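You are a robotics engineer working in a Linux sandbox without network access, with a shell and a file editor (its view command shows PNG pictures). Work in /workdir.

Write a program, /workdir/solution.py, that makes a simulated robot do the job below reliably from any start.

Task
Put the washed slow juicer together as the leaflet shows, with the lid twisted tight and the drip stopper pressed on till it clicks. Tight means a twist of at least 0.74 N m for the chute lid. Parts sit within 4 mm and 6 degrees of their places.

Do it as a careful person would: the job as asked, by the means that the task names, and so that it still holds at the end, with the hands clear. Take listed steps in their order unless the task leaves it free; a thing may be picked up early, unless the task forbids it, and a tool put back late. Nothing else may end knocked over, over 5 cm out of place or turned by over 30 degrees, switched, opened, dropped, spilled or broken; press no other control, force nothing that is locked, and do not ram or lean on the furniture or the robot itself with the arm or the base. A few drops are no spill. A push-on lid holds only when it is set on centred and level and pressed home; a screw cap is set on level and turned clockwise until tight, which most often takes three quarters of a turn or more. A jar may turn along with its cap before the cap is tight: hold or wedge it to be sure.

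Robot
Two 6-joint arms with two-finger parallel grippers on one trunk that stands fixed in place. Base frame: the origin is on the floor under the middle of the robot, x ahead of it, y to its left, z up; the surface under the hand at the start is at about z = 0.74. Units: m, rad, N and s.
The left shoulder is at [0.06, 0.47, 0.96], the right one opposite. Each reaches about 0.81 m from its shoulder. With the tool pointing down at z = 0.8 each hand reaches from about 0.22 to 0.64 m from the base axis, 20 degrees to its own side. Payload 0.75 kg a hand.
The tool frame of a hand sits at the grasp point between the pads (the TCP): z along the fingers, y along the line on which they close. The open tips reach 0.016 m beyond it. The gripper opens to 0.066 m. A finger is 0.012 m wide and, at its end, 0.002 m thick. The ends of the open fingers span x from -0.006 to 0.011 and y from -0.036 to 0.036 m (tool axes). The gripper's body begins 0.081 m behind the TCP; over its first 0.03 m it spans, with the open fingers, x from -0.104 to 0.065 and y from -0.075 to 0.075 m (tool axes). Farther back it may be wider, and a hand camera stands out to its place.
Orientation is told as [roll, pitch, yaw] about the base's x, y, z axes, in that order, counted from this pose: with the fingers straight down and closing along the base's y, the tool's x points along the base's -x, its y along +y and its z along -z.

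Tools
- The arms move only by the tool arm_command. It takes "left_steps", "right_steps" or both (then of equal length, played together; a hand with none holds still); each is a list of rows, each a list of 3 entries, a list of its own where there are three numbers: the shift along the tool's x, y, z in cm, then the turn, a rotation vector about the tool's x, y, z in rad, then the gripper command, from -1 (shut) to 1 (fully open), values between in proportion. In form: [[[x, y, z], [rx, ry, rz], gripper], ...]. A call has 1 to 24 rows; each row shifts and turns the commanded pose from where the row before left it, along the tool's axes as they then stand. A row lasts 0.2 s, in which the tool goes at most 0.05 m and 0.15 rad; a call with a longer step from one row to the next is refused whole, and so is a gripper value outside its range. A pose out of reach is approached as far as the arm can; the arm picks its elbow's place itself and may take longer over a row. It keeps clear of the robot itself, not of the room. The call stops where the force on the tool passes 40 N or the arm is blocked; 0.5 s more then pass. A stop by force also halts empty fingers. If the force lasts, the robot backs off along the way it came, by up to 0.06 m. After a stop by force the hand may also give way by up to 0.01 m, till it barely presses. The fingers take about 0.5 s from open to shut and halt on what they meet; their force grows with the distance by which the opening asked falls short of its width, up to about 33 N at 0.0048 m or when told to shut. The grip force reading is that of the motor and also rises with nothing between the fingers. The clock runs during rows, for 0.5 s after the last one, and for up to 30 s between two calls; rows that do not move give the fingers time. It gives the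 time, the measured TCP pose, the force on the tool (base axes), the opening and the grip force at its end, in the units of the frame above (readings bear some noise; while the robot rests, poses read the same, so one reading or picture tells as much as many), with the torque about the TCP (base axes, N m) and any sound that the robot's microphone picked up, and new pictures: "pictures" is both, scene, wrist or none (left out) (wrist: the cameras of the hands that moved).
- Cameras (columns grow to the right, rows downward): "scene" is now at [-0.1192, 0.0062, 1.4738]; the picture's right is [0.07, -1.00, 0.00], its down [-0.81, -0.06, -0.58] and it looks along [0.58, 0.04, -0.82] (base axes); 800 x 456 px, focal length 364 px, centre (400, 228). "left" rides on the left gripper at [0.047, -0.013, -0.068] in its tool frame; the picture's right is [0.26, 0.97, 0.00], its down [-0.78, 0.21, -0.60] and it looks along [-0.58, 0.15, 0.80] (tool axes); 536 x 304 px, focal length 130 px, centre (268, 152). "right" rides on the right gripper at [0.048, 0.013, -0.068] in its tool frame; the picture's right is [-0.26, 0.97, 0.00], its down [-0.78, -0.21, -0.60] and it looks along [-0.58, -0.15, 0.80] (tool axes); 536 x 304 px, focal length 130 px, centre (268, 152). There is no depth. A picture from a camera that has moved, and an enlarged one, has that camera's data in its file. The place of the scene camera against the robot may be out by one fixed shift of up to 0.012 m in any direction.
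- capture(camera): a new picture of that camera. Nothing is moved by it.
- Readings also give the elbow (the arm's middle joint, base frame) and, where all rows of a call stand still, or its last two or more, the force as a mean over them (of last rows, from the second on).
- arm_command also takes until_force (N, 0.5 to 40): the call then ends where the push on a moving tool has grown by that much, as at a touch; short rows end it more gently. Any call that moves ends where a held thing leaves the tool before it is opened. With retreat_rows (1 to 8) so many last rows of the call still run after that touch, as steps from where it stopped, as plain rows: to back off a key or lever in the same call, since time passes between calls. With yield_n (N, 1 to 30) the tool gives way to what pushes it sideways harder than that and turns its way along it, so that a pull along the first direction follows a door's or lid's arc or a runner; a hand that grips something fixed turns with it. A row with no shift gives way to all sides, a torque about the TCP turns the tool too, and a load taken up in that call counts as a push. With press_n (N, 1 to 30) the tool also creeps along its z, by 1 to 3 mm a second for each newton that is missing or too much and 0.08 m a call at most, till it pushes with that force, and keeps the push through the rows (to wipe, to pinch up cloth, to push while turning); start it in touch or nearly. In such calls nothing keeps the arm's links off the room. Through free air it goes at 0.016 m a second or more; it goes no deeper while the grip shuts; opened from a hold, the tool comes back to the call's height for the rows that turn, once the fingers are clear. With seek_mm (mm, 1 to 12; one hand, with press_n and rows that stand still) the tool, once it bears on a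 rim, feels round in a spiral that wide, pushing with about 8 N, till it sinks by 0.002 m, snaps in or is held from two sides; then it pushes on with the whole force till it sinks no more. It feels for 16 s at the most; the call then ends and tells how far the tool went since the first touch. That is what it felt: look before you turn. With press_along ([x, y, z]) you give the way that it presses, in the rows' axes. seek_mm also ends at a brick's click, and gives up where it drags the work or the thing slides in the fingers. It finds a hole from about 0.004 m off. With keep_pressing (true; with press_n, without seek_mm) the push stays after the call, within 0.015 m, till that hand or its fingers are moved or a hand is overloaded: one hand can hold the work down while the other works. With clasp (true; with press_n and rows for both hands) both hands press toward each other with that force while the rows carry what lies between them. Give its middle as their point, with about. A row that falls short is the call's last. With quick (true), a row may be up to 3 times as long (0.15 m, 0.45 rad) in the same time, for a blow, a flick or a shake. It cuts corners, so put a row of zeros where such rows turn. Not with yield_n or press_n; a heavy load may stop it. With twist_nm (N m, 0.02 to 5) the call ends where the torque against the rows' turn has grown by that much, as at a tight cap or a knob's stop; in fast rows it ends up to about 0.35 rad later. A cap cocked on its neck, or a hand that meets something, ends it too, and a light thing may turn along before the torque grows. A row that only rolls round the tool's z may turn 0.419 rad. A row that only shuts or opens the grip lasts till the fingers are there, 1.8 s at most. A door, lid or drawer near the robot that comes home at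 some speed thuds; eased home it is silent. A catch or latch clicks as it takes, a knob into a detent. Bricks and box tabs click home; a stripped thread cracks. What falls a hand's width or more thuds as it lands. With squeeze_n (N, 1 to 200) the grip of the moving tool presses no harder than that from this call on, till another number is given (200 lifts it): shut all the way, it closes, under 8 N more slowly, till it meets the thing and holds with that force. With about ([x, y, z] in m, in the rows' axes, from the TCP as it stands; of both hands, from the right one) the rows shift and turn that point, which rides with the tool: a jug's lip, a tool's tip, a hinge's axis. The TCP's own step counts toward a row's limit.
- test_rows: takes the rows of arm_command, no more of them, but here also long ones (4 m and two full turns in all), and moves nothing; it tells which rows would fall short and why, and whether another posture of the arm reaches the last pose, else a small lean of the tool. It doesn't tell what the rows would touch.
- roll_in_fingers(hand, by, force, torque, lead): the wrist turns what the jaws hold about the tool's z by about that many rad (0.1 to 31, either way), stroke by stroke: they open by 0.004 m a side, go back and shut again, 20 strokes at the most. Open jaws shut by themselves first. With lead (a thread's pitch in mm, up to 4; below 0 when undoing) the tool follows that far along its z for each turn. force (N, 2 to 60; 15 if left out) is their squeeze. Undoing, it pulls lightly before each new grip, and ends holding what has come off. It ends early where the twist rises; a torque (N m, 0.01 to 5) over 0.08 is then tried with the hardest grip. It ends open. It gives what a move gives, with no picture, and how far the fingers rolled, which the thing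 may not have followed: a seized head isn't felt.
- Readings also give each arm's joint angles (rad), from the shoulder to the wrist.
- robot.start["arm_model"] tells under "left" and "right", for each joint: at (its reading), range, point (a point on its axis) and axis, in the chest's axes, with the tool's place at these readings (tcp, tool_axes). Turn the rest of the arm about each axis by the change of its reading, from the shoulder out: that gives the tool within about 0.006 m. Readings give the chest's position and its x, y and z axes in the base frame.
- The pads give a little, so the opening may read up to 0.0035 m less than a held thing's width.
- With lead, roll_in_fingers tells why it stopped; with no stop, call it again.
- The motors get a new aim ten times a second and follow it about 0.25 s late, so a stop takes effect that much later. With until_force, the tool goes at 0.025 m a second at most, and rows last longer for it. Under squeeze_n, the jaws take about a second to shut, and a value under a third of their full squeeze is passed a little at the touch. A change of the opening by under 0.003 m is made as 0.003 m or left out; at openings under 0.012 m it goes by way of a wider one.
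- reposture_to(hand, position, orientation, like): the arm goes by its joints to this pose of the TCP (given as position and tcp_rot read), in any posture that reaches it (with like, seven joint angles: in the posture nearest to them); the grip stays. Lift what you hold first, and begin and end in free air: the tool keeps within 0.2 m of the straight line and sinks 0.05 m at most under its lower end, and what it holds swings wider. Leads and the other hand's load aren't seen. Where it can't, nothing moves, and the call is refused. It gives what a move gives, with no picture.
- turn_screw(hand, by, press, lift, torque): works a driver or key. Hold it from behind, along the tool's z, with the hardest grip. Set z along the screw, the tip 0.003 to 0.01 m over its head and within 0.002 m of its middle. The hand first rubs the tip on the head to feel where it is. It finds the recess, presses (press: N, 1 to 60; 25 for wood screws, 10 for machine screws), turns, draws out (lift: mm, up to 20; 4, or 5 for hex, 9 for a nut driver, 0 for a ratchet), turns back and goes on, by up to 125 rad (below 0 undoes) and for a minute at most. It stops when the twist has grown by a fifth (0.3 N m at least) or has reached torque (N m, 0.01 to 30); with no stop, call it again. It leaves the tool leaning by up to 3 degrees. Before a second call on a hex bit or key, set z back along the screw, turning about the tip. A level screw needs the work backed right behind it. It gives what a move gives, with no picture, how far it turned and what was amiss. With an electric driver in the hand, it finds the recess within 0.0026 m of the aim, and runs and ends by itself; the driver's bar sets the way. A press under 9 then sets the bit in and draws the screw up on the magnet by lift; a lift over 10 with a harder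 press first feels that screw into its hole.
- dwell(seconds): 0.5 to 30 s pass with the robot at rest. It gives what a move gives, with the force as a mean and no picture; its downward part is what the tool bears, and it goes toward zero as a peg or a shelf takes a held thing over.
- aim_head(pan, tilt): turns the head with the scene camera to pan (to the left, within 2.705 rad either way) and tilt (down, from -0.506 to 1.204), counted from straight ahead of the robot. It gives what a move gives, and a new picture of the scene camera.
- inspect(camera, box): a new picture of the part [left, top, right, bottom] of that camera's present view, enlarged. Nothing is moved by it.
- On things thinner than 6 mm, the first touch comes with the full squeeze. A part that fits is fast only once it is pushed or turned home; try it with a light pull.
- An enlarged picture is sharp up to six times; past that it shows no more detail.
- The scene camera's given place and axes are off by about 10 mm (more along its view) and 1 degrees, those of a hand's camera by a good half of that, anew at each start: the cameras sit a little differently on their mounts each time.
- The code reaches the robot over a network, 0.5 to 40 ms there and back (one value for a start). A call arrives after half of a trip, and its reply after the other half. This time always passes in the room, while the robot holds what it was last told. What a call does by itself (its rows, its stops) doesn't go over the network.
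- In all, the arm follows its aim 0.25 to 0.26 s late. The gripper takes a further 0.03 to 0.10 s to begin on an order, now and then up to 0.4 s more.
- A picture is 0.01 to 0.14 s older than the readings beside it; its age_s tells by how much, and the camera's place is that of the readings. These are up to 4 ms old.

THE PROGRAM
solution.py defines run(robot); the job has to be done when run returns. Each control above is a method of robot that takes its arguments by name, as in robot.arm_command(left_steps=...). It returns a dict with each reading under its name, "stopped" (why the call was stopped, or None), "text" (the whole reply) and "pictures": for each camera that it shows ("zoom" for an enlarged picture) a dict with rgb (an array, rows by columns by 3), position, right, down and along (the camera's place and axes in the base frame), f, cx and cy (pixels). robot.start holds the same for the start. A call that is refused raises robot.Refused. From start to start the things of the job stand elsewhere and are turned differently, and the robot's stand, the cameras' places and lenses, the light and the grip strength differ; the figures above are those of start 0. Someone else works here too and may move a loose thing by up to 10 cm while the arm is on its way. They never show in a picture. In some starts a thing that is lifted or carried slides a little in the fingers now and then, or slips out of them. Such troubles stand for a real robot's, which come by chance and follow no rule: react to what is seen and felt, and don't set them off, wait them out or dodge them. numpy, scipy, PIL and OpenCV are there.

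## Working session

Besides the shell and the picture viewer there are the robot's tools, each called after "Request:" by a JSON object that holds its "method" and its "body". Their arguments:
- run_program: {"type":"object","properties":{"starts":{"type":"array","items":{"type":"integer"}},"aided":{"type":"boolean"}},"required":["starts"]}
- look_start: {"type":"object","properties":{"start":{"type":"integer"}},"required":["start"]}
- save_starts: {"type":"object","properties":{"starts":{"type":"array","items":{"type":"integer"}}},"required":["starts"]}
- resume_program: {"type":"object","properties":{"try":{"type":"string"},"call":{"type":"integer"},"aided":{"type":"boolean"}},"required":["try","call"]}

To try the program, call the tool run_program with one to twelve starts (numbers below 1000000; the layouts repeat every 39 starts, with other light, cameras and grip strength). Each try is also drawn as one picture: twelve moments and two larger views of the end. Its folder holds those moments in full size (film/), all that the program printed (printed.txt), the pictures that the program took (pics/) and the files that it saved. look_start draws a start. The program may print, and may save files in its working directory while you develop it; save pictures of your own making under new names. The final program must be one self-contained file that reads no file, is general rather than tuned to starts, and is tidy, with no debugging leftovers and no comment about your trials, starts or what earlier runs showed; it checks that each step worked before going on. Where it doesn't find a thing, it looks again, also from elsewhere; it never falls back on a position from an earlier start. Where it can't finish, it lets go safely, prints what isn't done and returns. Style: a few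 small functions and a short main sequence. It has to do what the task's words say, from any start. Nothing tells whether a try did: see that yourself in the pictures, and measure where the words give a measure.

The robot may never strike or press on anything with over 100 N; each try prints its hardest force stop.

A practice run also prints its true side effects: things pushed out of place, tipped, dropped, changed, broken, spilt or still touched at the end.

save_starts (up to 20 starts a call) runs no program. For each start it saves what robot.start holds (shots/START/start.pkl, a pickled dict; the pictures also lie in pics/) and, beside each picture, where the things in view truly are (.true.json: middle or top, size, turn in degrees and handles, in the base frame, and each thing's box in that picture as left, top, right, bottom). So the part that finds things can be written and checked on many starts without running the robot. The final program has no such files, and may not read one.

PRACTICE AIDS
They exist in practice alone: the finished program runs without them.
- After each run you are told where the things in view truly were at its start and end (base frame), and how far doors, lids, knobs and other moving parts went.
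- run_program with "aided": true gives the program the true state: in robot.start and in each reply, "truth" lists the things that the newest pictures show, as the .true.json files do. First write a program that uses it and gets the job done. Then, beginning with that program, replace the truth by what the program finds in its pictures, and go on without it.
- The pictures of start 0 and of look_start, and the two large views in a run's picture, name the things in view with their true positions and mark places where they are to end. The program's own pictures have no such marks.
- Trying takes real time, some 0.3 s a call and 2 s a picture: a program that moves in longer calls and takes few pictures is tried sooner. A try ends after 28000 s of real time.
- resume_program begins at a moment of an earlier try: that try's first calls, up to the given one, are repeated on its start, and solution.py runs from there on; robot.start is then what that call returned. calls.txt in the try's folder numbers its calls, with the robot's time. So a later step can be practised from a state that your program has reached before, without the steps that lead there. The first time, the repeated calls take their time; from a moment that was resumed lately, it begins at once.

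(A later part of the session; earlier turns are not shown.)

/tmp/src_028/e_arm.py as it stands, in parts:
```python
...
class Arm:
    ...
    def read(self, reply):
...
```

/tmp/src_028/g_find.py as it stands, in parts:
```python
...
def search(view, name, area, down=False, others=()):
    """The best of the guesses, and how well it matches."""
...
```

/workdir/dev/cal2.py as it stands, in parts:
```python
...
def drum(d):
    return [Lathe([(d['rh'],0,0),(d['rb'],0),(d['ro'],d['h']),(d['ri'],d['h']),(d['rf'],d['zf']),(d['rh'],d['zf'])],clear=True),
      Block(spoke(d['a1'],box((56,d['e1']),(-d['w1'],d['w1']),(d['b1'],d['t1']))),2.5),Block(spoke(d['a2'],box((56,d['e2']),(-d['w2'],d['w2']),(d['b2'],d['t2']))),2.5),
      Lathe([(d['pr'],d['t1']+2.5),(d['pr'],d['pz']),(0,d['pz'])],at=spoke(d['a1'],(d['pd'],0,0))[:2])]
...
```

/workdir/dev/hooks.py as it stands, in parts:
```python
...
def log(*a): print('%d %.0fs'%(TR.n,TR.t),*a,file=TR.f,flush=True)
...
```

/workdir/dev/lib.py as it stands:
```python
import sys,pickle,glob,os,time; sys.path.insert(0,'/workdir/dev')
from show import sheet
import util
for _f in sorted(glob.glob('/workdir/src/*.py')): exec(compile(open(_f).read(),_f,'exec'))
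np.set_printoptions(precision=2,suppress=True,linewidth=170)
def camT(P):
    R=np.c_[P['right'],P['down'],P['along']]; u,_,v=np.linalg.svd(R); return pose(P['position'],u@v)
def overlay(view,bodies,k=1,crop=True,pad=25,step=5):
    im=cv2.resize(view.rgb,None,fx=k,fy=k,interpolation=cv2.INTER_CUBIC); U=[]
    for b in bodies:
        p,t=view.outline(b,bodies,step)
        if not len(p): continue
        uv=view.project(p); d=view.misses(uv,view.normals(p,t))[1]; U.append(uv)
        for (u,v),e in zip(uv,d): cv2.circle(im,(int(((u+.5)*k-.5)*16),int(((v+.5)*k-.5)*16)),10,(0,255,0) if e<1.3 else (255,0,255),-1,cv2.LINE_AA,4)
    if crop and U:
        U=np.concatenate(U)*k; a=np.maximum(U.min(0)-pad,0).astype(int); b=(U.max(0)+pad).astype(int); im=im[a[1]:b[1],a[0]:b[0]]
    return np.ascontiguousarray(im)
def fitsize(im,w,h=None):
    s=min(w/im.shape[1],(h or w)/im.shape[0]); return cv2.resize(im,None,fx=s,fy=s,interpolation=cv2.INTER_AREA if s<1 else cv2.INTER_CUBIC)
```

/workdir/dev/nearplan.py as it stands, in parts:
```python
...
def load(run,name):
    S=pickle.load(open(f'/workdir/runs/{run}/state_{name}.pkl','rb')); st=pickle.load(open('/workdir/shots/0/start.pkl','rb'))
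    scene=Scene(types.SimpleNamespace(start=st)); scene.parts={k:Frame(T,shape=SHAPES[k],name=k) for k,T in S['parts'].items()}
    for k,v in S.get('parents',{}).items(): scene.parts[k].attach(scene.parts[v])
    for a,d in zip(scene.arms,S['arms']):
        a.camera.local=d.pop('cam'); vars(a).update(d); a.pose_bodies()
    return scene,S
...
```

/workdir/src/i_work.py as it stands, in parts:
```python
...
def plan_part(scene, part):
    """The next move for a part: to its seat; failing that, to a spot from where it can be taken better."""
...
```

```bash
cd /workdir; awk '/STATE basket/{p=1} p' runs/028_start120/log.txt | grep -v "per view" | cut -c1-250 | sed -e 's/fit .*| hand/fit hand/' | head -70
```

```text
345 360s STATE basket {'arm_command': '144:264s', 'aim_head': '1:2s', 'inspectscene': '129:213s', 'inspectleft': '53:64s', 'inspectright': '18:22s'} cpu 143 mem 237664
345 360s - clear_hands  0.0s
348 360s   fit base:0.73 drum:0.74 | base [ 0. -0.  0. -0.  0. -0.] drum [-0.1  0.1 -0.1  0.   0.1  0.1] 0.3s
348 360s       base 462.5 48.5 z0.0 t0.0 y-93 | true 467 38 z0..182 t0 y-94
348 360s       drum 475.6 46.2 z121.1 t0.2 y-93 | true 481 36 z120..200 t0 y-93
348 360s - take_stock basket misfit [ 500.9 -125.3    0. ] | true 281 492 z0..68 t0 y142 | base base 462.5 48.5 z0.0 t0.0 y-93 true 467 38 z0..182 t0 y-94 1.0s
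348 360s PLAN basket left lean 22 flip 0 pinch 1 cost 8.9 drop 19 4.9s
348 360s - plan_part  4.9s
349 370s   travel l miss 4
351 370s   fit hand [-1.   0.1  0.2  0.1 -0.4  0.5] basket [ 0.  0. -0.  0.  0.  0.] 0.2s
351 370s       basket 275.1 501.7 z-0.0 t0.0 y0 | true 281 492 z0..68 t0 y142
353 370s   fit hand [ 0.3 -0.1  0.4 -0.  -0.  -0.3] basket [-0. -0.  0. -0.  0.  0.] 0.3s
353 370s       basket 275.0 501.7 z-0.0 t0.0 y0 | true 281 492 z0..68 t0 y142
354 373s   glide l x1 miss [ 0.3  0.3 -0.2] 0.3deg F [ 1.5 -0.2  2.9] Mz 0.0 w23.1
355 374s - grasp w2.2 g26.8 0.0s
356 376s   glide l x1 miss [-1.5  0.7 -0.7] 0.9deg F [ 0.5  0.5 -5.4] Mz -0.03 w2.1
358 376s   fit hand [-1.1  0.2 -0.3 -0.  -0.1 -0.1] basket [-0.8 -1.3 -0.4 -0.2  0.2 -0. ] 0.3s
358 376s       basket 276.5 500.5 z40.6 t0.6 y1 | true 283 491 z40..109 t1 y142
358 376s - pick_up  2.1s
359 381s   travel l miss 11
361 381s   fit hand [-0.2 -0.7  0.5  0.3 -0.   0.1] basket [-0.  -0.1 -0.2 -0.1  0.  -0. ] 0.8s
361 381s       basket 480.4 42.5 z198.0 t2.0 y-130 | true 485 32 z196..268 t2 y11
362 384s   glide l x1 miss [1.1 0.1 3.2] 0.5deg F [ 11.6 -12.7   3.6] Mz 0.0 w2.1
363 384s   trim l x1 miss [-0.5 -0.3  0.9] 0.4deg F [ 5.4 -6.4 -1.6] Mz 0.03 w2.1
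365 384s   fit hand [-0.1  0.  -0.1  0.1 -0.1 -0. ] basket [-0.  0.  0. -0. -0.  0.] 0.8s
365 384s       basket 487.4 48.1 z212.6 t0.1 y-129 | true 492 38 z212..281 t0 y12
365 384s - line_up basket (88, 0, 3) misfit [ 0.6 87.3  0.1] 2.7s
366 388s   glide l x1 miss [ 0.3 -0.9 -1.1] 0.3deg F [ 0.4 -0.9  1.9] Mz 0.03 w2.1
368 388s   fit hand [0.1 0.3 0.2 0.1 0.1 0.1] basket [ 0.1  0.  -0.1 -0.  -0.   0. ] 0.9s
368 388s       basket 486.7 48.9 z171.1 t0.3 y-129 | true 491 39 z171..239 t0 y12
368 388s - line_up basket (45, 0, 1.8) misfit [ 1.4 45.9  0.3] 1.4s
369 390s   glide l x1 miss [0.4 0.3 0.3] 0.0deg F [ 2.6 -2.5  2.5] Mz 0.05 w2.1
370 392s   glide l x1 miss [-0.7 -0.1 -2.5] 0.3deg F [-0.8 -0.6  2.6] Mz 0.04 w2.1
372 393s   trim l x2 miss [-0.8  0.3 -0.5] 0.3deg F [ 2.7 -2.1 -0.5] Mz 0.08 w2.1
374 393s   fit hand [ 0.3 -0.2  0.1 -0.  -0.   0.1] basket [ 0.1 -0.   0.   0.  -0.1 -0. ] 0.9s
374 393s       basket 487.4 47.3 z144.6 t0.3 y-129 | true 492 37 z144..213 t0 y12
376 397s   glide l x1 miss [-1.1 -1.1  3.5] 0.1deg F [-5.2  5.6 -3.6] Mz -0.01 w11.1
378 397s   fit hand [-0.4 -0.1 -0.   0.  -0.1  0. ] basket [ 4.7  0.5  4.  -1.3 -4.1  0. ] 0.9s
378 397s       basket 488.0 45.4 z129.3 t4.3 y-93 | true 492 35 z124..202 t4 y9
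378 397s - set_down  7.5s
379 403s   travel l miss 5
379 403s - clear_hands  0.1s
382 403s   fit base:0.76 drum:0.78 | base [ 0.  0.  0. -0.  0. -0.] drum [ 0.   0.  -0.  -0.1 -0.  -0. ] 0.2s
382 403s       base 462.5 48.4 z0.0 t0.0 y-93 | true 467 38 z0..182 t0 y-94
382 403s       drum 475.7 46.2 z121.0 t0.1 y-93 | true 481 36 z120..200 t0 y-93
382 403s - take_stock basket misfit [4.6 4.1 4.3] | true 492 35 z124..202 t4 y9 | base base 462.5 48.4 z0.0 t0.0 y-93 true 467 38 z0..182 t0 y-94 1.0s
382 403s PLAN basket None 15.2s
382 403s PLAN basket None 4.3s
382 403s PLAN basket None 4.7s
382 403s PLAN basket None 3.7s
382 403s PLAN basket None 3.9s
382 403s PLAN basket None 5.4s
382 403s TROUBLE in plan_part Trouble no grasp takes the basket to its place
382 403s - clear_hands  0.0s
385 403s   fit base:0.76 drum:0.80 | base [-0. -0.  0. -0.  0.  0.] drum [ 0.  0. -0. -0. -0. -0.] 0.2s
385 403s       base 462.5 48.4 z0.0 t0.0 y-93 | true 467 38 z0..182 t0 y-94
385 403s       drum 475.7 46.2 z121.0 t0.1 y-93 | true 481 36 z120..200 t0 y-93
385 403s - take_stock basket misfit [4.6 4.1 4.3] | true 492 35 z124..202 t4 y9 | base base 462.5 48.4 z0.0 t0.0 y-93 true 467 38 z0..182 t0 y-94 1.0s
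385 403s PLAN basket None 15.6s
385 403s PLAN basket None 4.3s
385 403s PLAN basket None 4.6s
385 403s PLAN basket None 3.6s
385 403s PLAN basket None 4.0s
385 403s PLAN basket None 5.6s
385 403s TROUBLE in plan_part Trouble no grasp takes the basket to its place
385 403s - clear_hands  0.0s
388 403s   fit base:0.75 drum:0.80 | base [-0.  0.  0. -0.  0. -0.] drum [ 0.  0. -0.  0. -0. -0.] 0.2s
388 403s       base 462.5 48.4 z0.0 t0.0 y-93 | true 467 38 z0..182 t0 y-94
388 403s       drum 475.7 46.2 z120.9 t0.1 y-93 | true 481 36 z120..200 t0 y-93
388 403s - take_stock basket misfit [4.6 4.2 4.3] | true 492 35 z124..202 t4 y9 | base base 462.5 48.4 z0.0 t0.0 y-93 true 467 38 z0..182 t0 y-94 1.0s
```

```bash
cd /workdir; export OMP_NUM_THREADS=1 OPENBLAS_NUM_THREADS=1; cat > dev/bask.py <<'E'
from nearplan import *
for run in ('028_start120','025_start81'):
    scene,S=load(run,'basket'); part=scene.parts['basket']; seat=scene.seat('basket')
    o,p,seat,place=plan_part(scene,part); print(run,'TCP rel seat (world)',(p.put[:3,3]-seat[:3,3])*1e3,'z axis',p.put[:3,2],'seat',seat[:3,3]*1e3,'cage',scene.parts['cage'].p*1e3,'seal',scene.parts['seal'].p*1e3, {k:(S['truth'][k]['centre'],S['truth'][k]['yaw']) for k in ('cage','seal')})
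E
cd dev; python3 bask.py; cd ..; python3 - <<'E'
import glob,re
for f in sorted(glob.glob('runs/02[0-8]_start*/log.txt')):
    L=open(f).read(); a=re.search(r'DONE cage.*true (\d+) (-?\d+) .* y(-?\d+)',L); b=re.search(r'DONE basket.*true (\d+) (-?\d+) .* y(-?\d+)',L); d=re.search(r'DONE drum.*y(-?\d+)',L)
    if a and b and d: print(f[5:-8],'b-c',(int(b[3])-int(a[3]))%360,'b-d',(int(b[3])-int(d[1]))%360,end=' | ')
E
grep -n "lose base\|base .*true" runs/028_start129/log.txt | sed -n 1,12p | cut -c1-200
```

```text
028_start120 TCP rel seat (world) [-44.88 -15.82  73.79] z axis [ 0.2  -0.32 -0.92] seat [486.78  47.68 865.33] cage [486.88  47.96 865.9 ] seal [486.25  47.55 866.09] {'cage': ([0.492, 0.038, 0.899], -75.0), 'seal': ([0.491, 0.037, 0.871], 151.0)}
025_start81 TCP rel seat (world) [-44.96 -15.6   73.79] z axis [ 0.2  -0.33 -0.92] seat [485.37  38.7  865.51] cage [485.6   38.11 865.75] seal [484.98  39.41 865.17] {'cage': ([0.492, 0.036, 0.899], -77.0), 'seal': ([0.491, 0.037, 0.871], 145.0)}
020_start1 b-c 87 b-d 350 | 020_start11 b-c 217 b-d 79 | 020_start14 b-c 209 b-d 81 | 020_start16 b-c 243 b-d 107 | 020_start19 b-c 252 b-d 327 | 020_start2 b-c 240 b-d 111 | 020_start4 b-c 180 b-d 190 | 020_start5 b-c 130 b-d 288 | 020_start9 b-c 81 b-d 126 | 022_start39 b-c 212 b-d 184 | 022_start42 b-c 204 b-d 104 | 022_start45 b-c 300 b-d 75 | 022_start47 b-c 28 b-d 251 | 022_start52 b-c 241 b-d 83 | 022_start56 b-c 142 b-d 244 | 022_start57 b-c 103 b-d 231 | 023_start40 b-c 92 b-d 350 | 023_start41 b-c 349 b-d 111 | 023_start43 b-c 319 b-d 221 | 023_start44 b-c 225 b-d 10 | 023_start46 b-c 182 b-d 267 | 023_start48 b-c 271 b-d 317 | 023_start53 b-c 352 b-d 82 | 023_start55 b-c 257 b-d 119 | 023_start58 b-c 253 b-d 326 | 025_start50 b-c 249 b-d 192 | 025_start78 b-c 156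 b-d 126 | 025_start84 b-c 261 b-d 34 | 025_start86 b-c 112 b-d 116 | 025_start88 b-c 251 b-d 29 | 025_start89 b-c 105 b-d 50 | 025_start90 b-c 340 b-d 40 | 025_start93 b-c 3 b-d 145 | 025_start95 b-c 225 b-d 244 | 027_start79 b-c 83 b-d 345 | 027_start80 b-c 248 b-d 116 | 027_start82 b-c 319 b-d 223 | 027_start83 b-c 125 b-d 286 | 027_start85 b-c 184 b-d 271 | 027_start87 b-c 285 b-d 329 | 027_start91 b-c 108 b-d 86 | 027_start92 b-c 174 b-d 263 | 027_start94 b-c 257 b-d 118 | 027_start96 b-c 233 b-d 336 | 028_start117 b-c 351 b-d 327 | 028_start123 b-c 272 b-d 47 | 028_start125 b-c 111 b-d 118 | 028_start127 b-c 96 b-d 245 | 028_start128 b-c 7 b-d 314 | 028_start129 b-c 322 b-d 28 | 028_start132 b-c 3 b-d 141 | 028_start134 b-c 225 b-d 244 | 028_start97 b-c 260 b-d 332 | 15:22 7s base 406.7 -127.3 z0.0 t0.0 y-95 | true 402 -103 z0..182 t0 y-95
29:37 49s       base 406.7 -127.3 z0.0 t0.0 y-95 | true 402 -103 z0..182 t0 y-95
30:37 49s - take_stock pot misfit [100.5 -12.2   0. ] | true 331 -267 z0..85 t0 y-156 | base base 406.7 -127.3 z0.0 t0.0 y-95 true 402 -103 z0..182 t0 y-95 1.1s
76:75 81s       base 406.7 -127.3 z0.0 t0.0 y-95 | true 402 -103 z0..182 t0 y-95
77:75 81s - take_stock pot misfit [1.1 0.5 0.3] | true 333 -168 z12..97 t0 y-167 | base base 406.7 -127.3 z0.0 t0.0 y-95 true 402 -103 z0..182 t0 y-95 1.1s
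82:78 81s       base 406.7 -127.3 z0.0 t0.0 y-95 | true 402 -103 z0..182 t0 y-95
83:78 81s - take_stock beaker misfit [140.9 -12.2   0. ] | true 261 -141 z0..85 t0 y-118 | base base 406.7 -127.3 z0.0 t0.0 y-95 true 402 -103 z0..182 t0 y-95 1.1s
124:111 113s       base 406.7 -127.2 z0.0 t0.0 y-95 | true 402 -103 z0..182 t0 y-95
125:111 113s - take_stock beaker misfit [ 1.  -0.   0.1] | true 346 -27 z12..97 t0 y-142 | base base 406.7 -127.2 z0.0 t0.0 y-95 true 402 -103 z0..182 t0 y-95 1.1s
130:114 113s       base 406.7 -127.2 z0.0 t0.0 y-95 | true 402 -103 z0..182 t0 y-95
131:114 113s - take_stock sieve misfit [266.2 -82.7   0. ] | true 238 -270 z0..26 t0 y166 | base base 406.7 -127.2 z0.0 t0.0 y-95 true 402 -103 z0..182 t0 y-95 1.0s
171:143 144s       base 406.7 -127.3 z0.0 t0.0 y-95 | true 402 -103 z0..182 t0 y-95
```

```bash
cd /workdir; ls runs/028_start120/ | head -30; ls runs/028_start120/fit37*.jpg; sed -n 1,141p src/g_find.py | sed -n 45,141p
```

```text
calls.txt
film
film.png
fit026.jpg
fit032.jpg
fit036.jpg
fit039.jpg
fit041.jpg
fit046.jpg
fit049.jpg
fit052.jpg
fit055.jpg
fit064.jpg
fit069.jpg
fit073.jpg
fit076.jpg
fit079.jpg
fit081.jpg
fit089.jpg
fit092.jpg
fit095.jpg
fit103.jpg
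fit108.jpg
fit113.jpg
fit116.jpg
fit119.jpg
fit121.jpg
fit124.jpg
fit129.jpg
fit132.jpg
runs/028_start120/fit374.jpg
runs/028_start120/fit378.jpg

def tints(view, name, points):
    """How the colours seen at these points differ from a part's own, as logarithms."""
    uv = view.project(points)
    u, v = uv[view.inside(uv)].astype(int).T
    return np.log((view.rgb[v, u] + 5.0) / np.add(COLOURS[name], 5))


def likeness(view, part, within):
    """How well edges and colour bear out that a part is where it is thought to be: 0 to 1."""
    points, tangents = view.outline(part)
    if len(points) < 12:
        return 0
    found = np.sum(view.misses(view.project(points), view.normals(points, tangents))[1] < within)
    whole = len(view.outline(part, alone=True)[0])
    tint = np.median(tints(view, part.name, np.r_[points, apply(part.T, part.shape[0].surface(4 * MM))]), 0)
    return found / (0.6 * len(points) + 0.4 * whole) / (1 + (tint.std() / 0.17) ** 4 + (tint.mean() / 0.7) ** 4)


def has_gone(view, part, least=0.45):
    """Whether the view shows the place of a part, but not the part."""
    distances = view.meets(part)[0]
    return len(distances) > 15 and np.mean(distances < 2) < least


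def candidates(view, shape, poses, offsets):
    """Slide a shape from each pose by each offset. Returns the poses where most of its edges are met, best first."""
    found = []
    for T in poses:
        points, tangents = view.outline(Frame(T, shape=shape), step=9, alone=True)
        if len(points) > 8:
            every = 1 + len(points) // 90
            points, tangents = points[::every], tangents[::every]
            misses = view.misses(view.project(points + offsets[:, None]), view.normals(points, tangents))
            score = agreement(*misses[1:], 4).mean(1)
            found.append((score.max(), shifted(T, offsets[score.argmax()])))
    return [T for _, T in sorted(found, key=lambda entry: -entry[0])]


def perches(view, part, seat):
    """The poses, level or aslant, in which a part best matches a view as caught above its seat."""
    middle, top = pose(hull_of(part.name).middle[2] * UP), PLACES[part.name].halts[-1][0]
    tilts = [twist(np.r_[0, 0, 0, axis]) for lean in (0.01, 0.25, 0.5, 0.75, 1) for axis in ring(lean, 0, 1)]
    poses = [shifted(seat @ middle @ tilt @ inv(middle), top / 2 * MM * UP) for tilt in tilts[11:]]
    offsets = np.array(box((-2, 0, 2), (-2, 0, 2), np.arange(-top / 2, top / 2, 1.5))) * MM
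    skin = part.shape[0].surface(4 * MM)
    return [T for T in candidates(view, part.shape, poses, offsets)
            if np.sum(tints(view, part.name, apply(T, skin)).std(1) < 0.25) > 0.2 * len(skin)][:3]


def clashes(part, others):
    middle = apply(part.T, [hull_of(part.name).middle])
    return any(hull_of(other.name).distance(apply(inv(other.T), middle))[0] < 0 for other in others)


def guesses(view, name, area, down=False, others=(), count=12):
    """Poses of a part that match a view in an area of the table, standing or fallen down, clear of the others."""
    distance = np.linalg.norm(view.camera.p - np.r_[area.mean(0), TABLE])
    tile, keyed, rests = 0.13 * distance, name in KEYED, list(fallen(name)) if down else [np.eye(4)]
    poses = [shifted(rest, middle + TABLE * UP) for middle, rest in itertools.product(grid(*area, tile), rests)]
    offsets = grid([-tile / 2] * 2, [tile / 2] * 2, 4 * distance / view.f)
    for T in candidates(view, SHAPES[name][:1] if keyed else SHAPES[name], poses, offsets)[:count]:
        part = Frame(T, shape=SHAPES[name], name=name)
        if clashes(part, others):
            continue
        if keyed:
            turned = [Frame(P, shape=part.shape, name=name) for P in T @ spin(Z, np.arange(0, 360, 10) * DEG)]
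            part = max(turned, key=lambda guess: likeness(view, guess, 5))
        fit([(view, [part])], {part: loosely(part, *(FALLEN if down else STANDING))}, search=False)
        yield part


def search(view, name, area, down=False, others=()):
    """The best of the guesses, and how well it matches."""
    best = (0, None)
    for part in guesses(view, name, area, down, others):
        best = max(best, (likeness(view, part, 2), part), key=lambda entry: entry[0])
        if best[0] > 0.88:
            break
    return best


def explains(view, part):
    """How well a part accounts for a view: its edges are there, and its outline takes in many of the view's."""
    sides = ConvexHull(view.project(bounds(part))).equations
    return likeness(view, part, 2) * np.mean((view.found[:, :2] @ sides[:, :2].T + sides[:, 2]).max(1) < 3)


def trace(news, name):
    """The few poses, standing or fallen, in which a part best accounts for what has changed in a view."""
    finds, best = list(guesses(news, name, WORKTOP, count=6)), []
    if not any(likeness(news, part, 2) > 0.9 for part in finds):
        finds += guesses(news, name, WORKTOP, down=True, count=40)
    for part in sorted(finds, key=lambda part: -explains(news, part)):
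        rival = all(part.T[:3, 2] @ other.T[:3, 2] < 0.8 and np.linalg.norm(part.p - other.p) < 0.13 for other in best)
        if rival and likeness(news, part, 2) > 0.3:
            best.append(part)
```

```bash
cd /workdir; ls runs/028_start120/pics | tail -22 | head -14; python3 - <<'E'
import cv2,glob,numpy as np
f=sorted(glob.glob('runs/028_start120/pics/*.png'))
print(len(f)); sel=[x for x in f if int(x.split('/')[-1].split('_')[0]) in range(0,10000)][-16:]
print(sel)
E
sed -n 372,380p runs/028_start120/calls.txt; grep -A16 "^375 " runs/028_start120/raw.txt | cut -c1-200
```

```text
412_zoom.json
412_zoom.png
415_zoom.json
415_zoom.png
416_zoom.json
416_zoom.png
417_zoom.json
417_zoom.png
418_zoom.json
418_zoom.png
420_zoom.json
420_zoom.png
421_zoom.json
421_zoom.png
233
['runs/028_start120/pics/401_zoom.png', 'runs/028_start120/pics/402_zoom.png', 'runs/028_start120/pics/407_zoom.png', 'runs/028_start120/pics/408_zoom.png', 'runs/028_start120/pics/411_zoom.png', 'runs/028_start120/pics/412_zoom.png', 'runs/028_start120/pics/415_zoom.png', 'runs/028_start120/pics/416_zoom.png', 'runs/028_start120/pics/417_zoom.png', 'runs/028_start120/pics/418_zoom.png', 'runs/028_start120/pics/420_zoom.png', 'runs/028_start120/pics/421_zoom.png', 'runs/028_start120/pics/422_zoom.png', 'runs/028_start120/pics/424_zoom.png', 'runs/028_start120/pics/425_zoom.png', 'runs/028_start120/pics/426_zoom.png']
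372 393.2 s arm_command
373 393.2 s inspect
374 393.3 s inspect
375 395.8 s arm_command
376 397.4 s arm_command
377 397.4 s inspect
378 397.5 s inspect
379 403.1 s arm_command
380 403.1 s inspect
375 arm_command {'left_steps': 2} 
 time: 395.8
left_position: [0.4483, 0.0248, 0.961]
left_tcp_rot: [0.04, -0.405, -1.23]
left_contact_force: [6.8, -7.9, 1.5]
left_mean force: [6.28, -7.46, 1.26]
left_moment: [0.11, 0.09, 0.04]
left_grip_width: 0.0111
left_grip_force: 0.0
left_joint angles: [0.812, 0.592, 0.0, 1.084, 0.14, 1.082, -0.452]
left_elbow: [0.209, 0.313, 1.1759]
right_position: [0.2699, -0.5677, 1.0975]
right_tcp_rot: [0.065, -0.011, -0.423]
right_contact_force: [-0.2, -0.2, 0.0]
right_mean force: [-0.14, -0.17, -0.03]
right_moment: [-0.02, -0.02, 0.03]
right_grip_width: 0.0657
```

```bash
cd /workdir; python3 - <<'E'
import cv2,glob,numpy as np
f=sorted(glob.glob('runs/028_start120/pics/*.png'))
a=[cv2.imread('runs/028_start120/pics/%d_zoom.png'%k) for k in (407,408,411,412)]
a=[cv2.resize(i,(800,456)) for i in a]
cv2.imwrite('view/b120.png',np.vstack([np.hstack(a[:2]),np.hstack(a[2:])]))
E
```

```text
(no output)
```

View /workdir/view/b120.png

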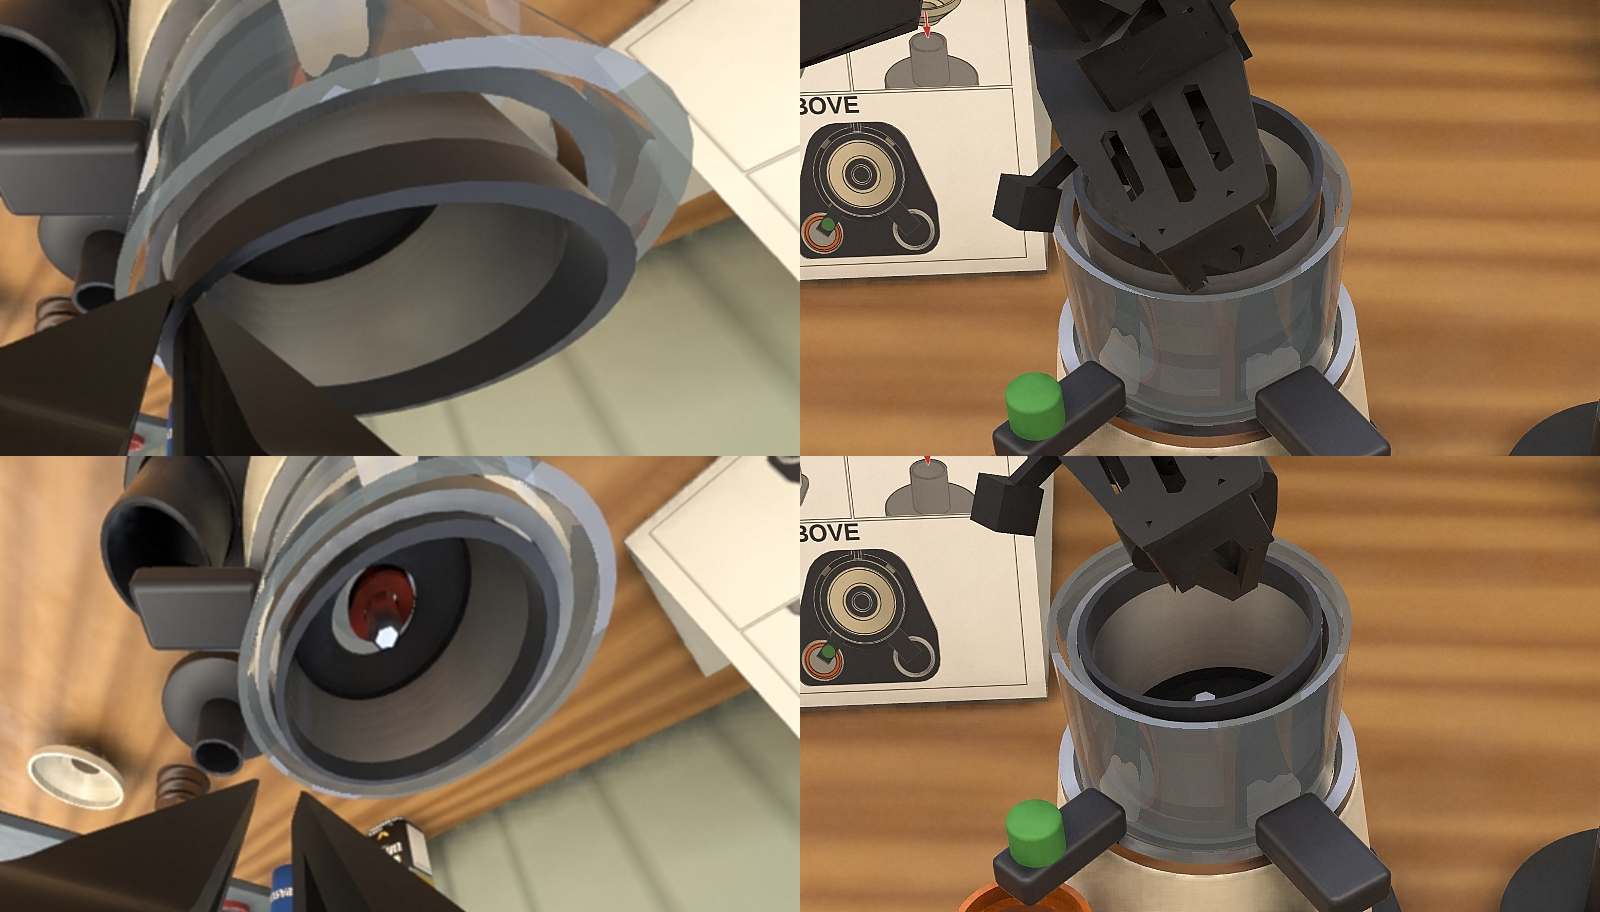

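```bash
cd /workdir; python3 - <<'E'
import glob,re,pickle,numpy as np
np.set_printoptions(precision=1,suppress=True,linewidth=200)
E=[];Tt=[]
for f in sorted(glob.glob('runs/02[0-8]_start*/state_basket.pkl')):
    S=pickle.load(open(f,'rb')); P=S['parts']; t=S['truth']
    if 'cage' not in P or 'drum' not in P or t['cage']['centre'][2]<.88: continue
    e=(P['cage'][:2,3]-P['drum'][:2,3])*1e3
    y=np.radians(t['base']['yaw']); R=np.array([[np.cos(y),-np.sin(y)],[np.sin(y),np.cos(y)]])
    y2=np.radians(t['drum']['yaw']); R2=np.array([[np.cos(y2),-np.sin(y2)],[np.sin(y2),np.cos(y2)]])
    c=np.array(t['drum']['centre'][:2])+R2@[-.002,.0112]
    E.append(e); Tt.append((np.array(t['cage']['centre'][:2])-c)*1e3)
E=np.array(E);Tt=np.array(Tt); print(len(E),'est',E.mean(0),E.std(0),'true',Tt.mean(0),Tt.std(0),'diff',(E-Tt).std(0),[np.corrcoef(E[:,k],Tt[:,k])[0,1] for k in (0,1)])
E
python3 - <<'E'
import glob,re,numpy as np
# sideways misfit of the basket at the last look before release
o=[]
for f in sorted(glob.glob('/workdir/runs/02[3-8]_start*/log.txt')):
    L=open(f).read().split('\n'); on=False
    for i,l in enumerate(L):
        if 'STATE' in l: on='STATE basket' in l
        if on and '- set_down' in l:
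            g=[x for x in L[i-14:i] if ('trim' in x or 'glide' in x) and re.search(r'w[1-4]\.\d$',x)]
            if g: o.append(np.hypot(*np.array(re.search(r'miss \[(.*?)\]',g[-1])[1].split(),float)[:2]))
print(np.sort(o).round(1))
E
```

```text
58 est [-0.1 -0.2] [0.5 0.6] true [-1.1 -0.5] [0.7 0.7] diff [0.4 0.5] [np.float64(0.7725166251055752), np.float64(0.7720896425872135)]
[0.1 0.1 0.2 0.2 0.3 0.3 0.3 0.3 0.3 0.3 0.4 0.4 0.4 0.4 0.4 0.5 0.6 0.6
 0.6 0.6 0.6 0.6 0.7 0.8 0.8 0.8 0.9 0.9 0.9 0.9 0.9 0.9 1.  1.  1.  1.
 1.1 1.2 1.2 1.2]
```

```bash
cd /workdir; python3 - <<'E'
import glob,re,pickle,numpy as np
print(pickle.load(open('runs/027_start92/state_hopper.pkl','rb'))['truth']['lid'])
rows=[]
for f in sorted(glob.glob('runs/02[0-8]_start*/log.txt')):
    t=open(f).read()
    if 'STATE hopper' not in t or 'STATE lid' not in t: continue
    L=t[t.index('STATE lid'):t.index('STATE hopper')].split('\n'); d=None; rel=[]; g=[]; st=[]; nxt=0
    for l in L:
        m=re.search(r' drum [\d.]+ .*true.* y(-?\d+)',l)
        if m and 'take_stock' not in l: d=int(m[1])
        m=re.search(r'take_stock lid misfit \[(.*?)\] \| true .*? y(-?\d+) ',l)
        if m and float(m[1].split()[0])<5: rel.append((int(m[2]),d))
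        m=re.search(r'grasp w[\d.]+ g([\d.]+)',l)
        if m: g.append(float(m[1]))
        if 'bear 22' in l: nxt=1
        elif 'glide' in l and nxt: nxt=0; st.append([l.split('Mz')[1].split()[0],48-float(re.search(r'([\d.]+)deg',l)[1])])
        if 'turn_lid True' in l: st[-1][0]='T'
        if 'TROUBLE in turn_lid' in l: st[-1][0]='F'
    if len(rel)>1: rows.append((np.mean(g),f[5:-8],((rel[0][0]-rel[0][1])-(rel[-1][0]-rel[-1][1]))%360,(rel[-1][0]-rel[-1][1])%360,' '.join('%s/%.0f'%tuple(s) for s in st)))
for r in sorted(rows): print('%.0f %s total %d rel %d  %s'%r)
E
```

```text
{'name': 'chute lid', 'centre': [0.494, -0.016, 0.965], 'size': [0.13, 0.13, 0.075], 'yaw': -177.0, 'tilt': 0, 'foot_top_z': [0.928, 1.003]}
24 022_start42 total 90 rel 324  0.28/47 1.24/47 T/4 T/2
25 028_start125 total 91 rel 192  0.2/47 T/44 T/3
25 022_start54 total 90 rel 53  0.22/47 T/46 T/5
26 025_start88 total 90 rel 245  0.28/47 1.1/47 T/1 T/0
26 023_start43 total 89 rel 232  0.32/47 T/46 T/4
27 023_start55 total 90 rel 292  0.33/48 T/46 T/8
28 027_start96 total 89 rel 349  0.22/48 T/46 T/17
28 027_start85 total 90 rel 232  0.21/47 0.99/46 T/6 T/15
28 027_start92 total 89 rel 281  0.28/48 0.96/47 F/30 T/23 T/3
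28 022_start49 total 102 rel 239  0.28/47 0.85/48 T/8 T/3
29 028_start128 total 89 rel 155  0.22/47 T/47 T/18
29 020_start4 total 95 rel 214  0.29/47 0.98/47 T/2 T/2
29 027_start80 total 90 rel 239  0.33/47 T/46 T/1
30 027_start91 total 90 rel 171  0.23/48 T/45 T/12
30 023_start41 total 90 rel 239  0.28/47 T/46 T/3
30 020_start5 total 90 rel 50  0.18/48 T/44 T/2
31 022_start51 total 90 rel 231  0.25/48 T/45 1.56/45 T/8 T/6
31 022_start57 total 90 rel 348  0.25/48 T/46 T/4
31 020_start2 total 90 rel 241  0.28/47 T/46 T/2
32 022_start39 total 91 rel 248  0.3/47 0.98/47 T/3 T/7
32 028_start123 total 90 rel 249  0.24/47 0.88/47 T/4 F/32 T/23 T/1
32 028_start127 total 104 rel 232  0.3/47 0.88/47 T/16 T/2
33 020_start1 total 91 rel 298  0.24/48 T/46 T/1
33 025_start78 total 89 rel 263  0.27/47 1.01/47 T/1 T/2
33 028_start97 total 90 rel 283  0.3/48 T/46 T/4
33 020_start14 total 90 rel 279  0.26/47 0.95/47 T/0 T/2
33 027_start87 total 91 rel 151  0.3/47 1.19/47 T/1 T/2
33 022_start52 total 90 rel 174  0.19/48 T/45 T/10
33 023_start40 total 91 rel 298  0.25/48 1.0/47 T/25 T/22
33 028_start134 total 90 rel 192  0.24/48 0.96/47 T/24 T/8
33 022_start56 total 91 rel 193  0.26/47 0.91/46 T/9 T/1
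33 027_start82 total 105 rel 218  0.31/47 0.84/47 T/26 T/4
33 022_start47 total 89 rel 192  0.26/47 T/46 T/12
33 023_start53 total 90 rel 280  0.3/47 1.01/46 T/24 T/0
33 028_start129 total 90 rel 242  0.26/48 0.96/46 T/2 T/4
33 025_start89 total 105 rel 140  0.29/47 0.81/47 T/33 T/2
33 023_start46 total 90 rel 231  0.23/47 0.88/47 T/17 T/18
33 020_start11 total 90 rel 158  0.33/48 1.03/47 0.94/47 T/24 T/19
33 023_start44 total 90 rel 49  0.19/48 1.25/46 T/4 T/4
33 025_start90 total 90 rel 231  0.29/48 1.03/46 T/6 T/7
33 020_start19 total 89 rel 331  0.31/47 T/46 T/4
33 025_start84 total 90 rel 322  0.14/48 T/45 T/13
33 027_start79 total 90 rel 300  0.22/48 T/44 T/1
33 022_start45 total 90 rel 322  0.21/47 0.93/47 T/6 T/14
33 028_start132 total 91 rel 51  0.26/48 1.17/46 T/5 T/7
33 023_start48 total 90 rel 152  0.28/47 T/46 T/3
33 020_start16 total 105 rel 276  0.31/47 0.9/47 T/22 T/2
33 025_start93 total 90 rel 54  0.25/48 1.04/46 T/2 T/3
33 027_start83 total 90 rel 50  0.18/48 T/44 T/1
33 020_start9 total 90 rel 151  0.29/47 0.95/47 T/4 T/3
33 025_start86 total 90 rel 191  0.22/47 T/44 T/13
33 023_start58 total 90 rel 287  0.27/48 1.64/47 T/13 T/12
33 025_start50 total 90 rel 154  0.27/48 0.94/47 T/8 T/6
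33 025_start95 total 89 rel 192  0.23/48 0.99/47 T/5 T/24
33 027_start94 total 90 rel 230  0.34/48 T/43 T/10
```

```bash
cd /workdir && ls && ls src dev && wc -l src/*.py && diff -r src /tmp/src_028 && echo same
```

```text
dev
pics
runs
shots
solution.py
src
start0
view
dev:
__pycache__
an1.py
an2.py
an3.py
an4.py
bask.py
bias.py
build.py
cal.py
cal2.py
cal3.py
cal4.py
cal5.py
calf.py
caught.py
dims_auger.pkl
dims_base.pkl
dims_basket.pkl
dims_drum.pkl
dims_lid.pkl
dims_pot.pkl
dims_pusher.pkl
dropset.py
dropshow.py
droptest.py
drumhead.py
drumhead2.py
err.pkl
exp1.py
exp2.py
exp3.py
fake.py
farlid.py
farlid2.py
findtest.py
flip22.py
hooks.py
lib.py
lieplan.py
look7.py
main_aided.py
main_caught.py
main_collect.py
main_drop.py
main_fric.py
main_lie.py
main_log.py
main_probe.py
models0.py
mont.py
mounttest.py
mounttest2.py
nearplan.py
o1.txt
o2.txt
picsof.py
planseal.py
plantest.py
probefit.py
probefit2.py
probefit3.py
rec22.py
rect.py
sealcol.py
sealgeo.py
sealrel.py
set22.py
show.py
squash.py
squash2.py
squash3.py
stats.py
stiff.py
stiff2.py
surv.py
util.py
way4.py

src:
_head.py
a_geom.py
b_shape.py
c_vision.py
d_parts.py
e_arm.py
f_plan.py
g_find.py
h_eyes.py
i_work.py
j_force.py
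k_main.py
   21 src/_head.py
   96 src/a_geom.py
  147 src/b_shape.py
  177 src/c_vision.py
   71 src/d_parts.py
  193 src/e_arm.py
  238 src/f_plan.py
  142 src/g_find.py
  187 src/h_eyes.py
  232 src/i_work.py
   81 src/j_force.py
  117 src/k_main.py
 1702 total
same
```

```bash
cd /workdir && cat src/k_main.py src/j_force.py
```

```text
# ---------------------------------------------------------------- the job

LOOKOUTS = [(0.27, 0.3), (0.27, 0.08), (0.5, 0.2), (0.27, 0.5)]  # from where a hand sees what the head does not
FASTEN = {"stopper": press_stopper, "lid": twist_lid}


def survey(scene):
    """Find the parts, and learn how the cameras and the arms truly sit."""
    for arm in scene.arms:
        arm.follow([arm.joints(scene.parking(arm))])
    scene.lenses["scene"] = scene.robot.aim_head(pan=0, tilt=0.9)["pictures"]["scene"]
    scene.head.local = camera_pose(scene.lenses["scene"])
    scene.find_all()
    scene.calibrate_head()
    for arm in scene.arms:
        parked = scene.view_fingers(arm)
        scene.travel(arm, pose((0.36, 0.3 * arm.side, 0.96)) @ spin(Z, -0.5 * arm.side) @ spin(Y, -0.35) @ DOWN)
        scene.calibrate_mount(arm, [parked, scene.view_fingers(arm)])
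        scene.look(arm)
        scene.park(arm)


def recover(scene, view, name):
    """Find a part that is missing: on its seat, or where the table has changed, or anywhere."""
    if (part := scene.lost.get(name)) and name in scene.last_seen:
        near = name in PLACES and PLACES[name].on in scene.parts and misfit(part, scene.seat(name))[0] < 80
        there = near and find_on_seat(scene, part, scene.seat(name))
        news = view.since(scene.last_seen[name], scene.blockers())
        if not (there and is_seated(scene, part)) and (finds := trace(news, name)):
            found = scene.choose(finds)
            if not (there and explains(news, part) > 0.7 * explains(news, found)) and scene.confirm(found):
                return True
        if there:
            return scene.confirm(part, closely=False)
    return scene.find(view, name)


def take_stock(scene, name):
    """Look the table over, find what has moved or fallen, and make sure of this part and of the base."""
    view = scene.overview()
    for part in [part for part in scene.parts.values() if not part.parent and part.p[2] < TABLE + 0.01]:
        if has_gone(view, part):
            scene.lose(part)
    for missing in [other for other in SHAPES if other not in scene.parts]:
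        recover(scene, view, missing)
    scene.last_seen.update(dict.fromkeys(scene.parts, view))
    scene.see(locate(scene, "base"), STANDING)
    return locate(scene, name)


def locate(scene, name):
    if name not in scene.parts:
        look_around(scene, name)
    return scene.parts[name]


def look_around(scene, name):
    """Search for a part with the hand cameras."""
    for (x, y), arm in itertools.product(LOOKOUTS, scene.arms):
        scene.travel(arm, pose((x, y * arm.side, 0.98)) @ spin(Y, -1.8 * (x - 0.27)) @ DOWN)
        scene.look(arm)
        area = (np.array([x + 0.03, y * arm.side]) + [[-0.15], [0.15]]).clip(*WORKTOP)
        view = scene.view(arm, np.array(box(*area.T, [TABLE])), 2)
        found = scene.find(view, name, area) or scene.find(view, name, area, down=True)
        scene.park(arm)
        if found:
            return
    if not scene.find(scene.overview(), name, down=True):
        raise Trouble(f"the {name} is not to be found")


def clear_hands(scene):
    """Put down what is held, let go, and take both arms out of the way."""
    for arm in scene.arms:
        if arm.held:
            arm.set_opening(0)
            put_aside(scene, arm) if arm.width > 0.8 * MM else scene.lose(arm.held)
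        if arm.hold:
            let_go(arm)
        scene.park(arm)


def fit_part(scene, name):
    """Do one step of the leaflet. Each round begins with a look, so the last one checks the result."""
    troubles, fastened = collections.Counter(), name not in FASTEN
    for _ in range(10):
        try:
            clear_hands(scene)
            part = take_stock(scene, name)
            if hangs(scene, part):
                tamp_seal(scene)
            elif not is_seated(scene, part):
                move(scene, *plan_part(scene, part))
            elif not fastened:
                FASTEN[name](scene)
                fastened = True
            else:
                return part.attach(scene.parts[PLACES[name].on])
        except (Trouble, scene.robot.Refused) as trouble:
            troubles[str(trouble)] += 1
            if troubles[str(trouble)] == 3:
                break
    raise Trouble("; ".join(troubles) or f"the {name} does not stay in its place")


def run(robot):
    scene, steps = Scene(robot), list(PLACES)
    try:
        survey(scene)
        while steps:
            fit_part(scene, steps[0])
            steps.pop(0)
        print("The juicer is put together.")
    except (Trouble, robot.Refused) as trouble:
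        print(f"Stopped: {trouble}. Not done: {', '.join(steps)}.")
        with contextlib.suppress(Trouble, robot.Refused):
            clear_hands(scene)
# ---------------------------------------------------------------- pressing and twisting

TIGHT = 0.82  # N m; the call that turns the lid runs on a little beyond it
STROKE = np.arange(24, -25, -6) * DEG


def press_stopper(scene):
    """Push straight down on the stopper, harder and harder, until it clicks. The drum gives a little under it."""
    stopper = scene.parts["stopper"]
    plan = plan_touch(scene.rooms(stopper), FINGERTIPS, apply(stopper.T, 16 * MM * UP))
    arm = plan.arm
    arm.opening = 0
    over = reach_for(scene, plan, stopper, halted(plan.take[0], 6), 0.04)
    arm.glide(halted(over, -6), pace=0.2, touching=True)
    arm.heard = ""
    for newtons in (12, 17, 22, 28, 34):
        arm.bear_down(arm.joints(halted(over, -10)), newtons)
        if clicked := "snap" in arm.heard or "click" in arm.heard:
            break
    arm.bear_down(arm.joints(halted(over, -6)), 0)
    arm.glide(over, backed_off(over, arm.hold, 0.045), pace=0.3)
    arm.hold = None
    if not scene.look(arm, stopper, [SEATED]):
        scene.lose(stopper)
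    if not clicked:
        raise Trouble("the stopper has not clicked")


def hangs(scene, part):
    """Whether a part is the seal, caught on the tip of the shaft."""
    aside, height, _ = misfit(part, scene.seat(part.name))
    return part.name == "seal" and aside < 12 and 4 < height < 45


def tamp_seal(scene):
    """The fingers do not reach a seal that hangs on the shaft. The auger nudges it down, and goes back to the table."""
    part, plan, seat, place = plan_part(scene, locate(scene, "auger"))
    if place is ON_TABLE:
        return move(scene, part, plan, seat, place)
    pick_up(scene, part, plan)
    scene.lose(scene.parts["seal"])
    lower(scene, plan._replace(drop=max(plan.drop, 11)), seat, place)
    plan.arm.glide(aim(plan, seat, *place.halts[0]), pace=0.3)
    put_aside(scene, plan.arm)


def turn_lid(arm, lid, stroke):
    """One clockwise stroke. The fingertips bear on the lid, as the pads alone would slip. Says whether it is tight."""
    q = arm.joints(stroke[0])
    arm.opening = 56 * MM
    arm.bear_down(q, 7)
    grasp(arm, lid)
    arm.bear_down(q, 22)
    try:
        arm.glide(*stroke[1:], pace=0.45, touching=True, push=22, twist_nm=TIGHT)
    except Stopped:
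        if "twist" not in arm.reply["stopped"] and "torque" not in arm.reply["stopped"]:
            raise
    tight = bool(arm.reply["stopped"])
    arm.relax()
    arm.set_opening(OPEN)
    return tight


def twist_lid(scene):
    """Turn the lid, stroke by stroke, until two strokes in a row meet its full resistance."""
    lid = scene.parts["lid"]
    plan = plan_touch(scene.rooms(lid), CHUTE_FOOT, lid.p, STROKE)
    arm, stroke, tight = plan.arm, shifted(plan.take, -lid.p), 0
    arm.opening = OPEN
    reach_for(scene, plan, lid, halted(plan.take[0], 4), 0.08)
    for _ in range(14):
        tight = tight + 1 if turn_lid(arm, lid, shifted(stroke, lid.p)) else 0
        if tight == 2:
            return let_go(arm, 0.08)
        over = halted(shifted(stroke, lid.p), 4)
        arm.glide(*over[np.abs(arm.joints(over) - arm.q).sum(1).argmin()::-1], pace=0.8)
        if not scene.look(arm, lid, [SEATED]) or not is_seated(scene, lid):
            raise Trouble("the lid does not sit level")
        arm.trim(halted(shifted(stroke[0], lid.p), 4), 1.2 * MM)
    raise Trouble("the lid does not get tight")
```

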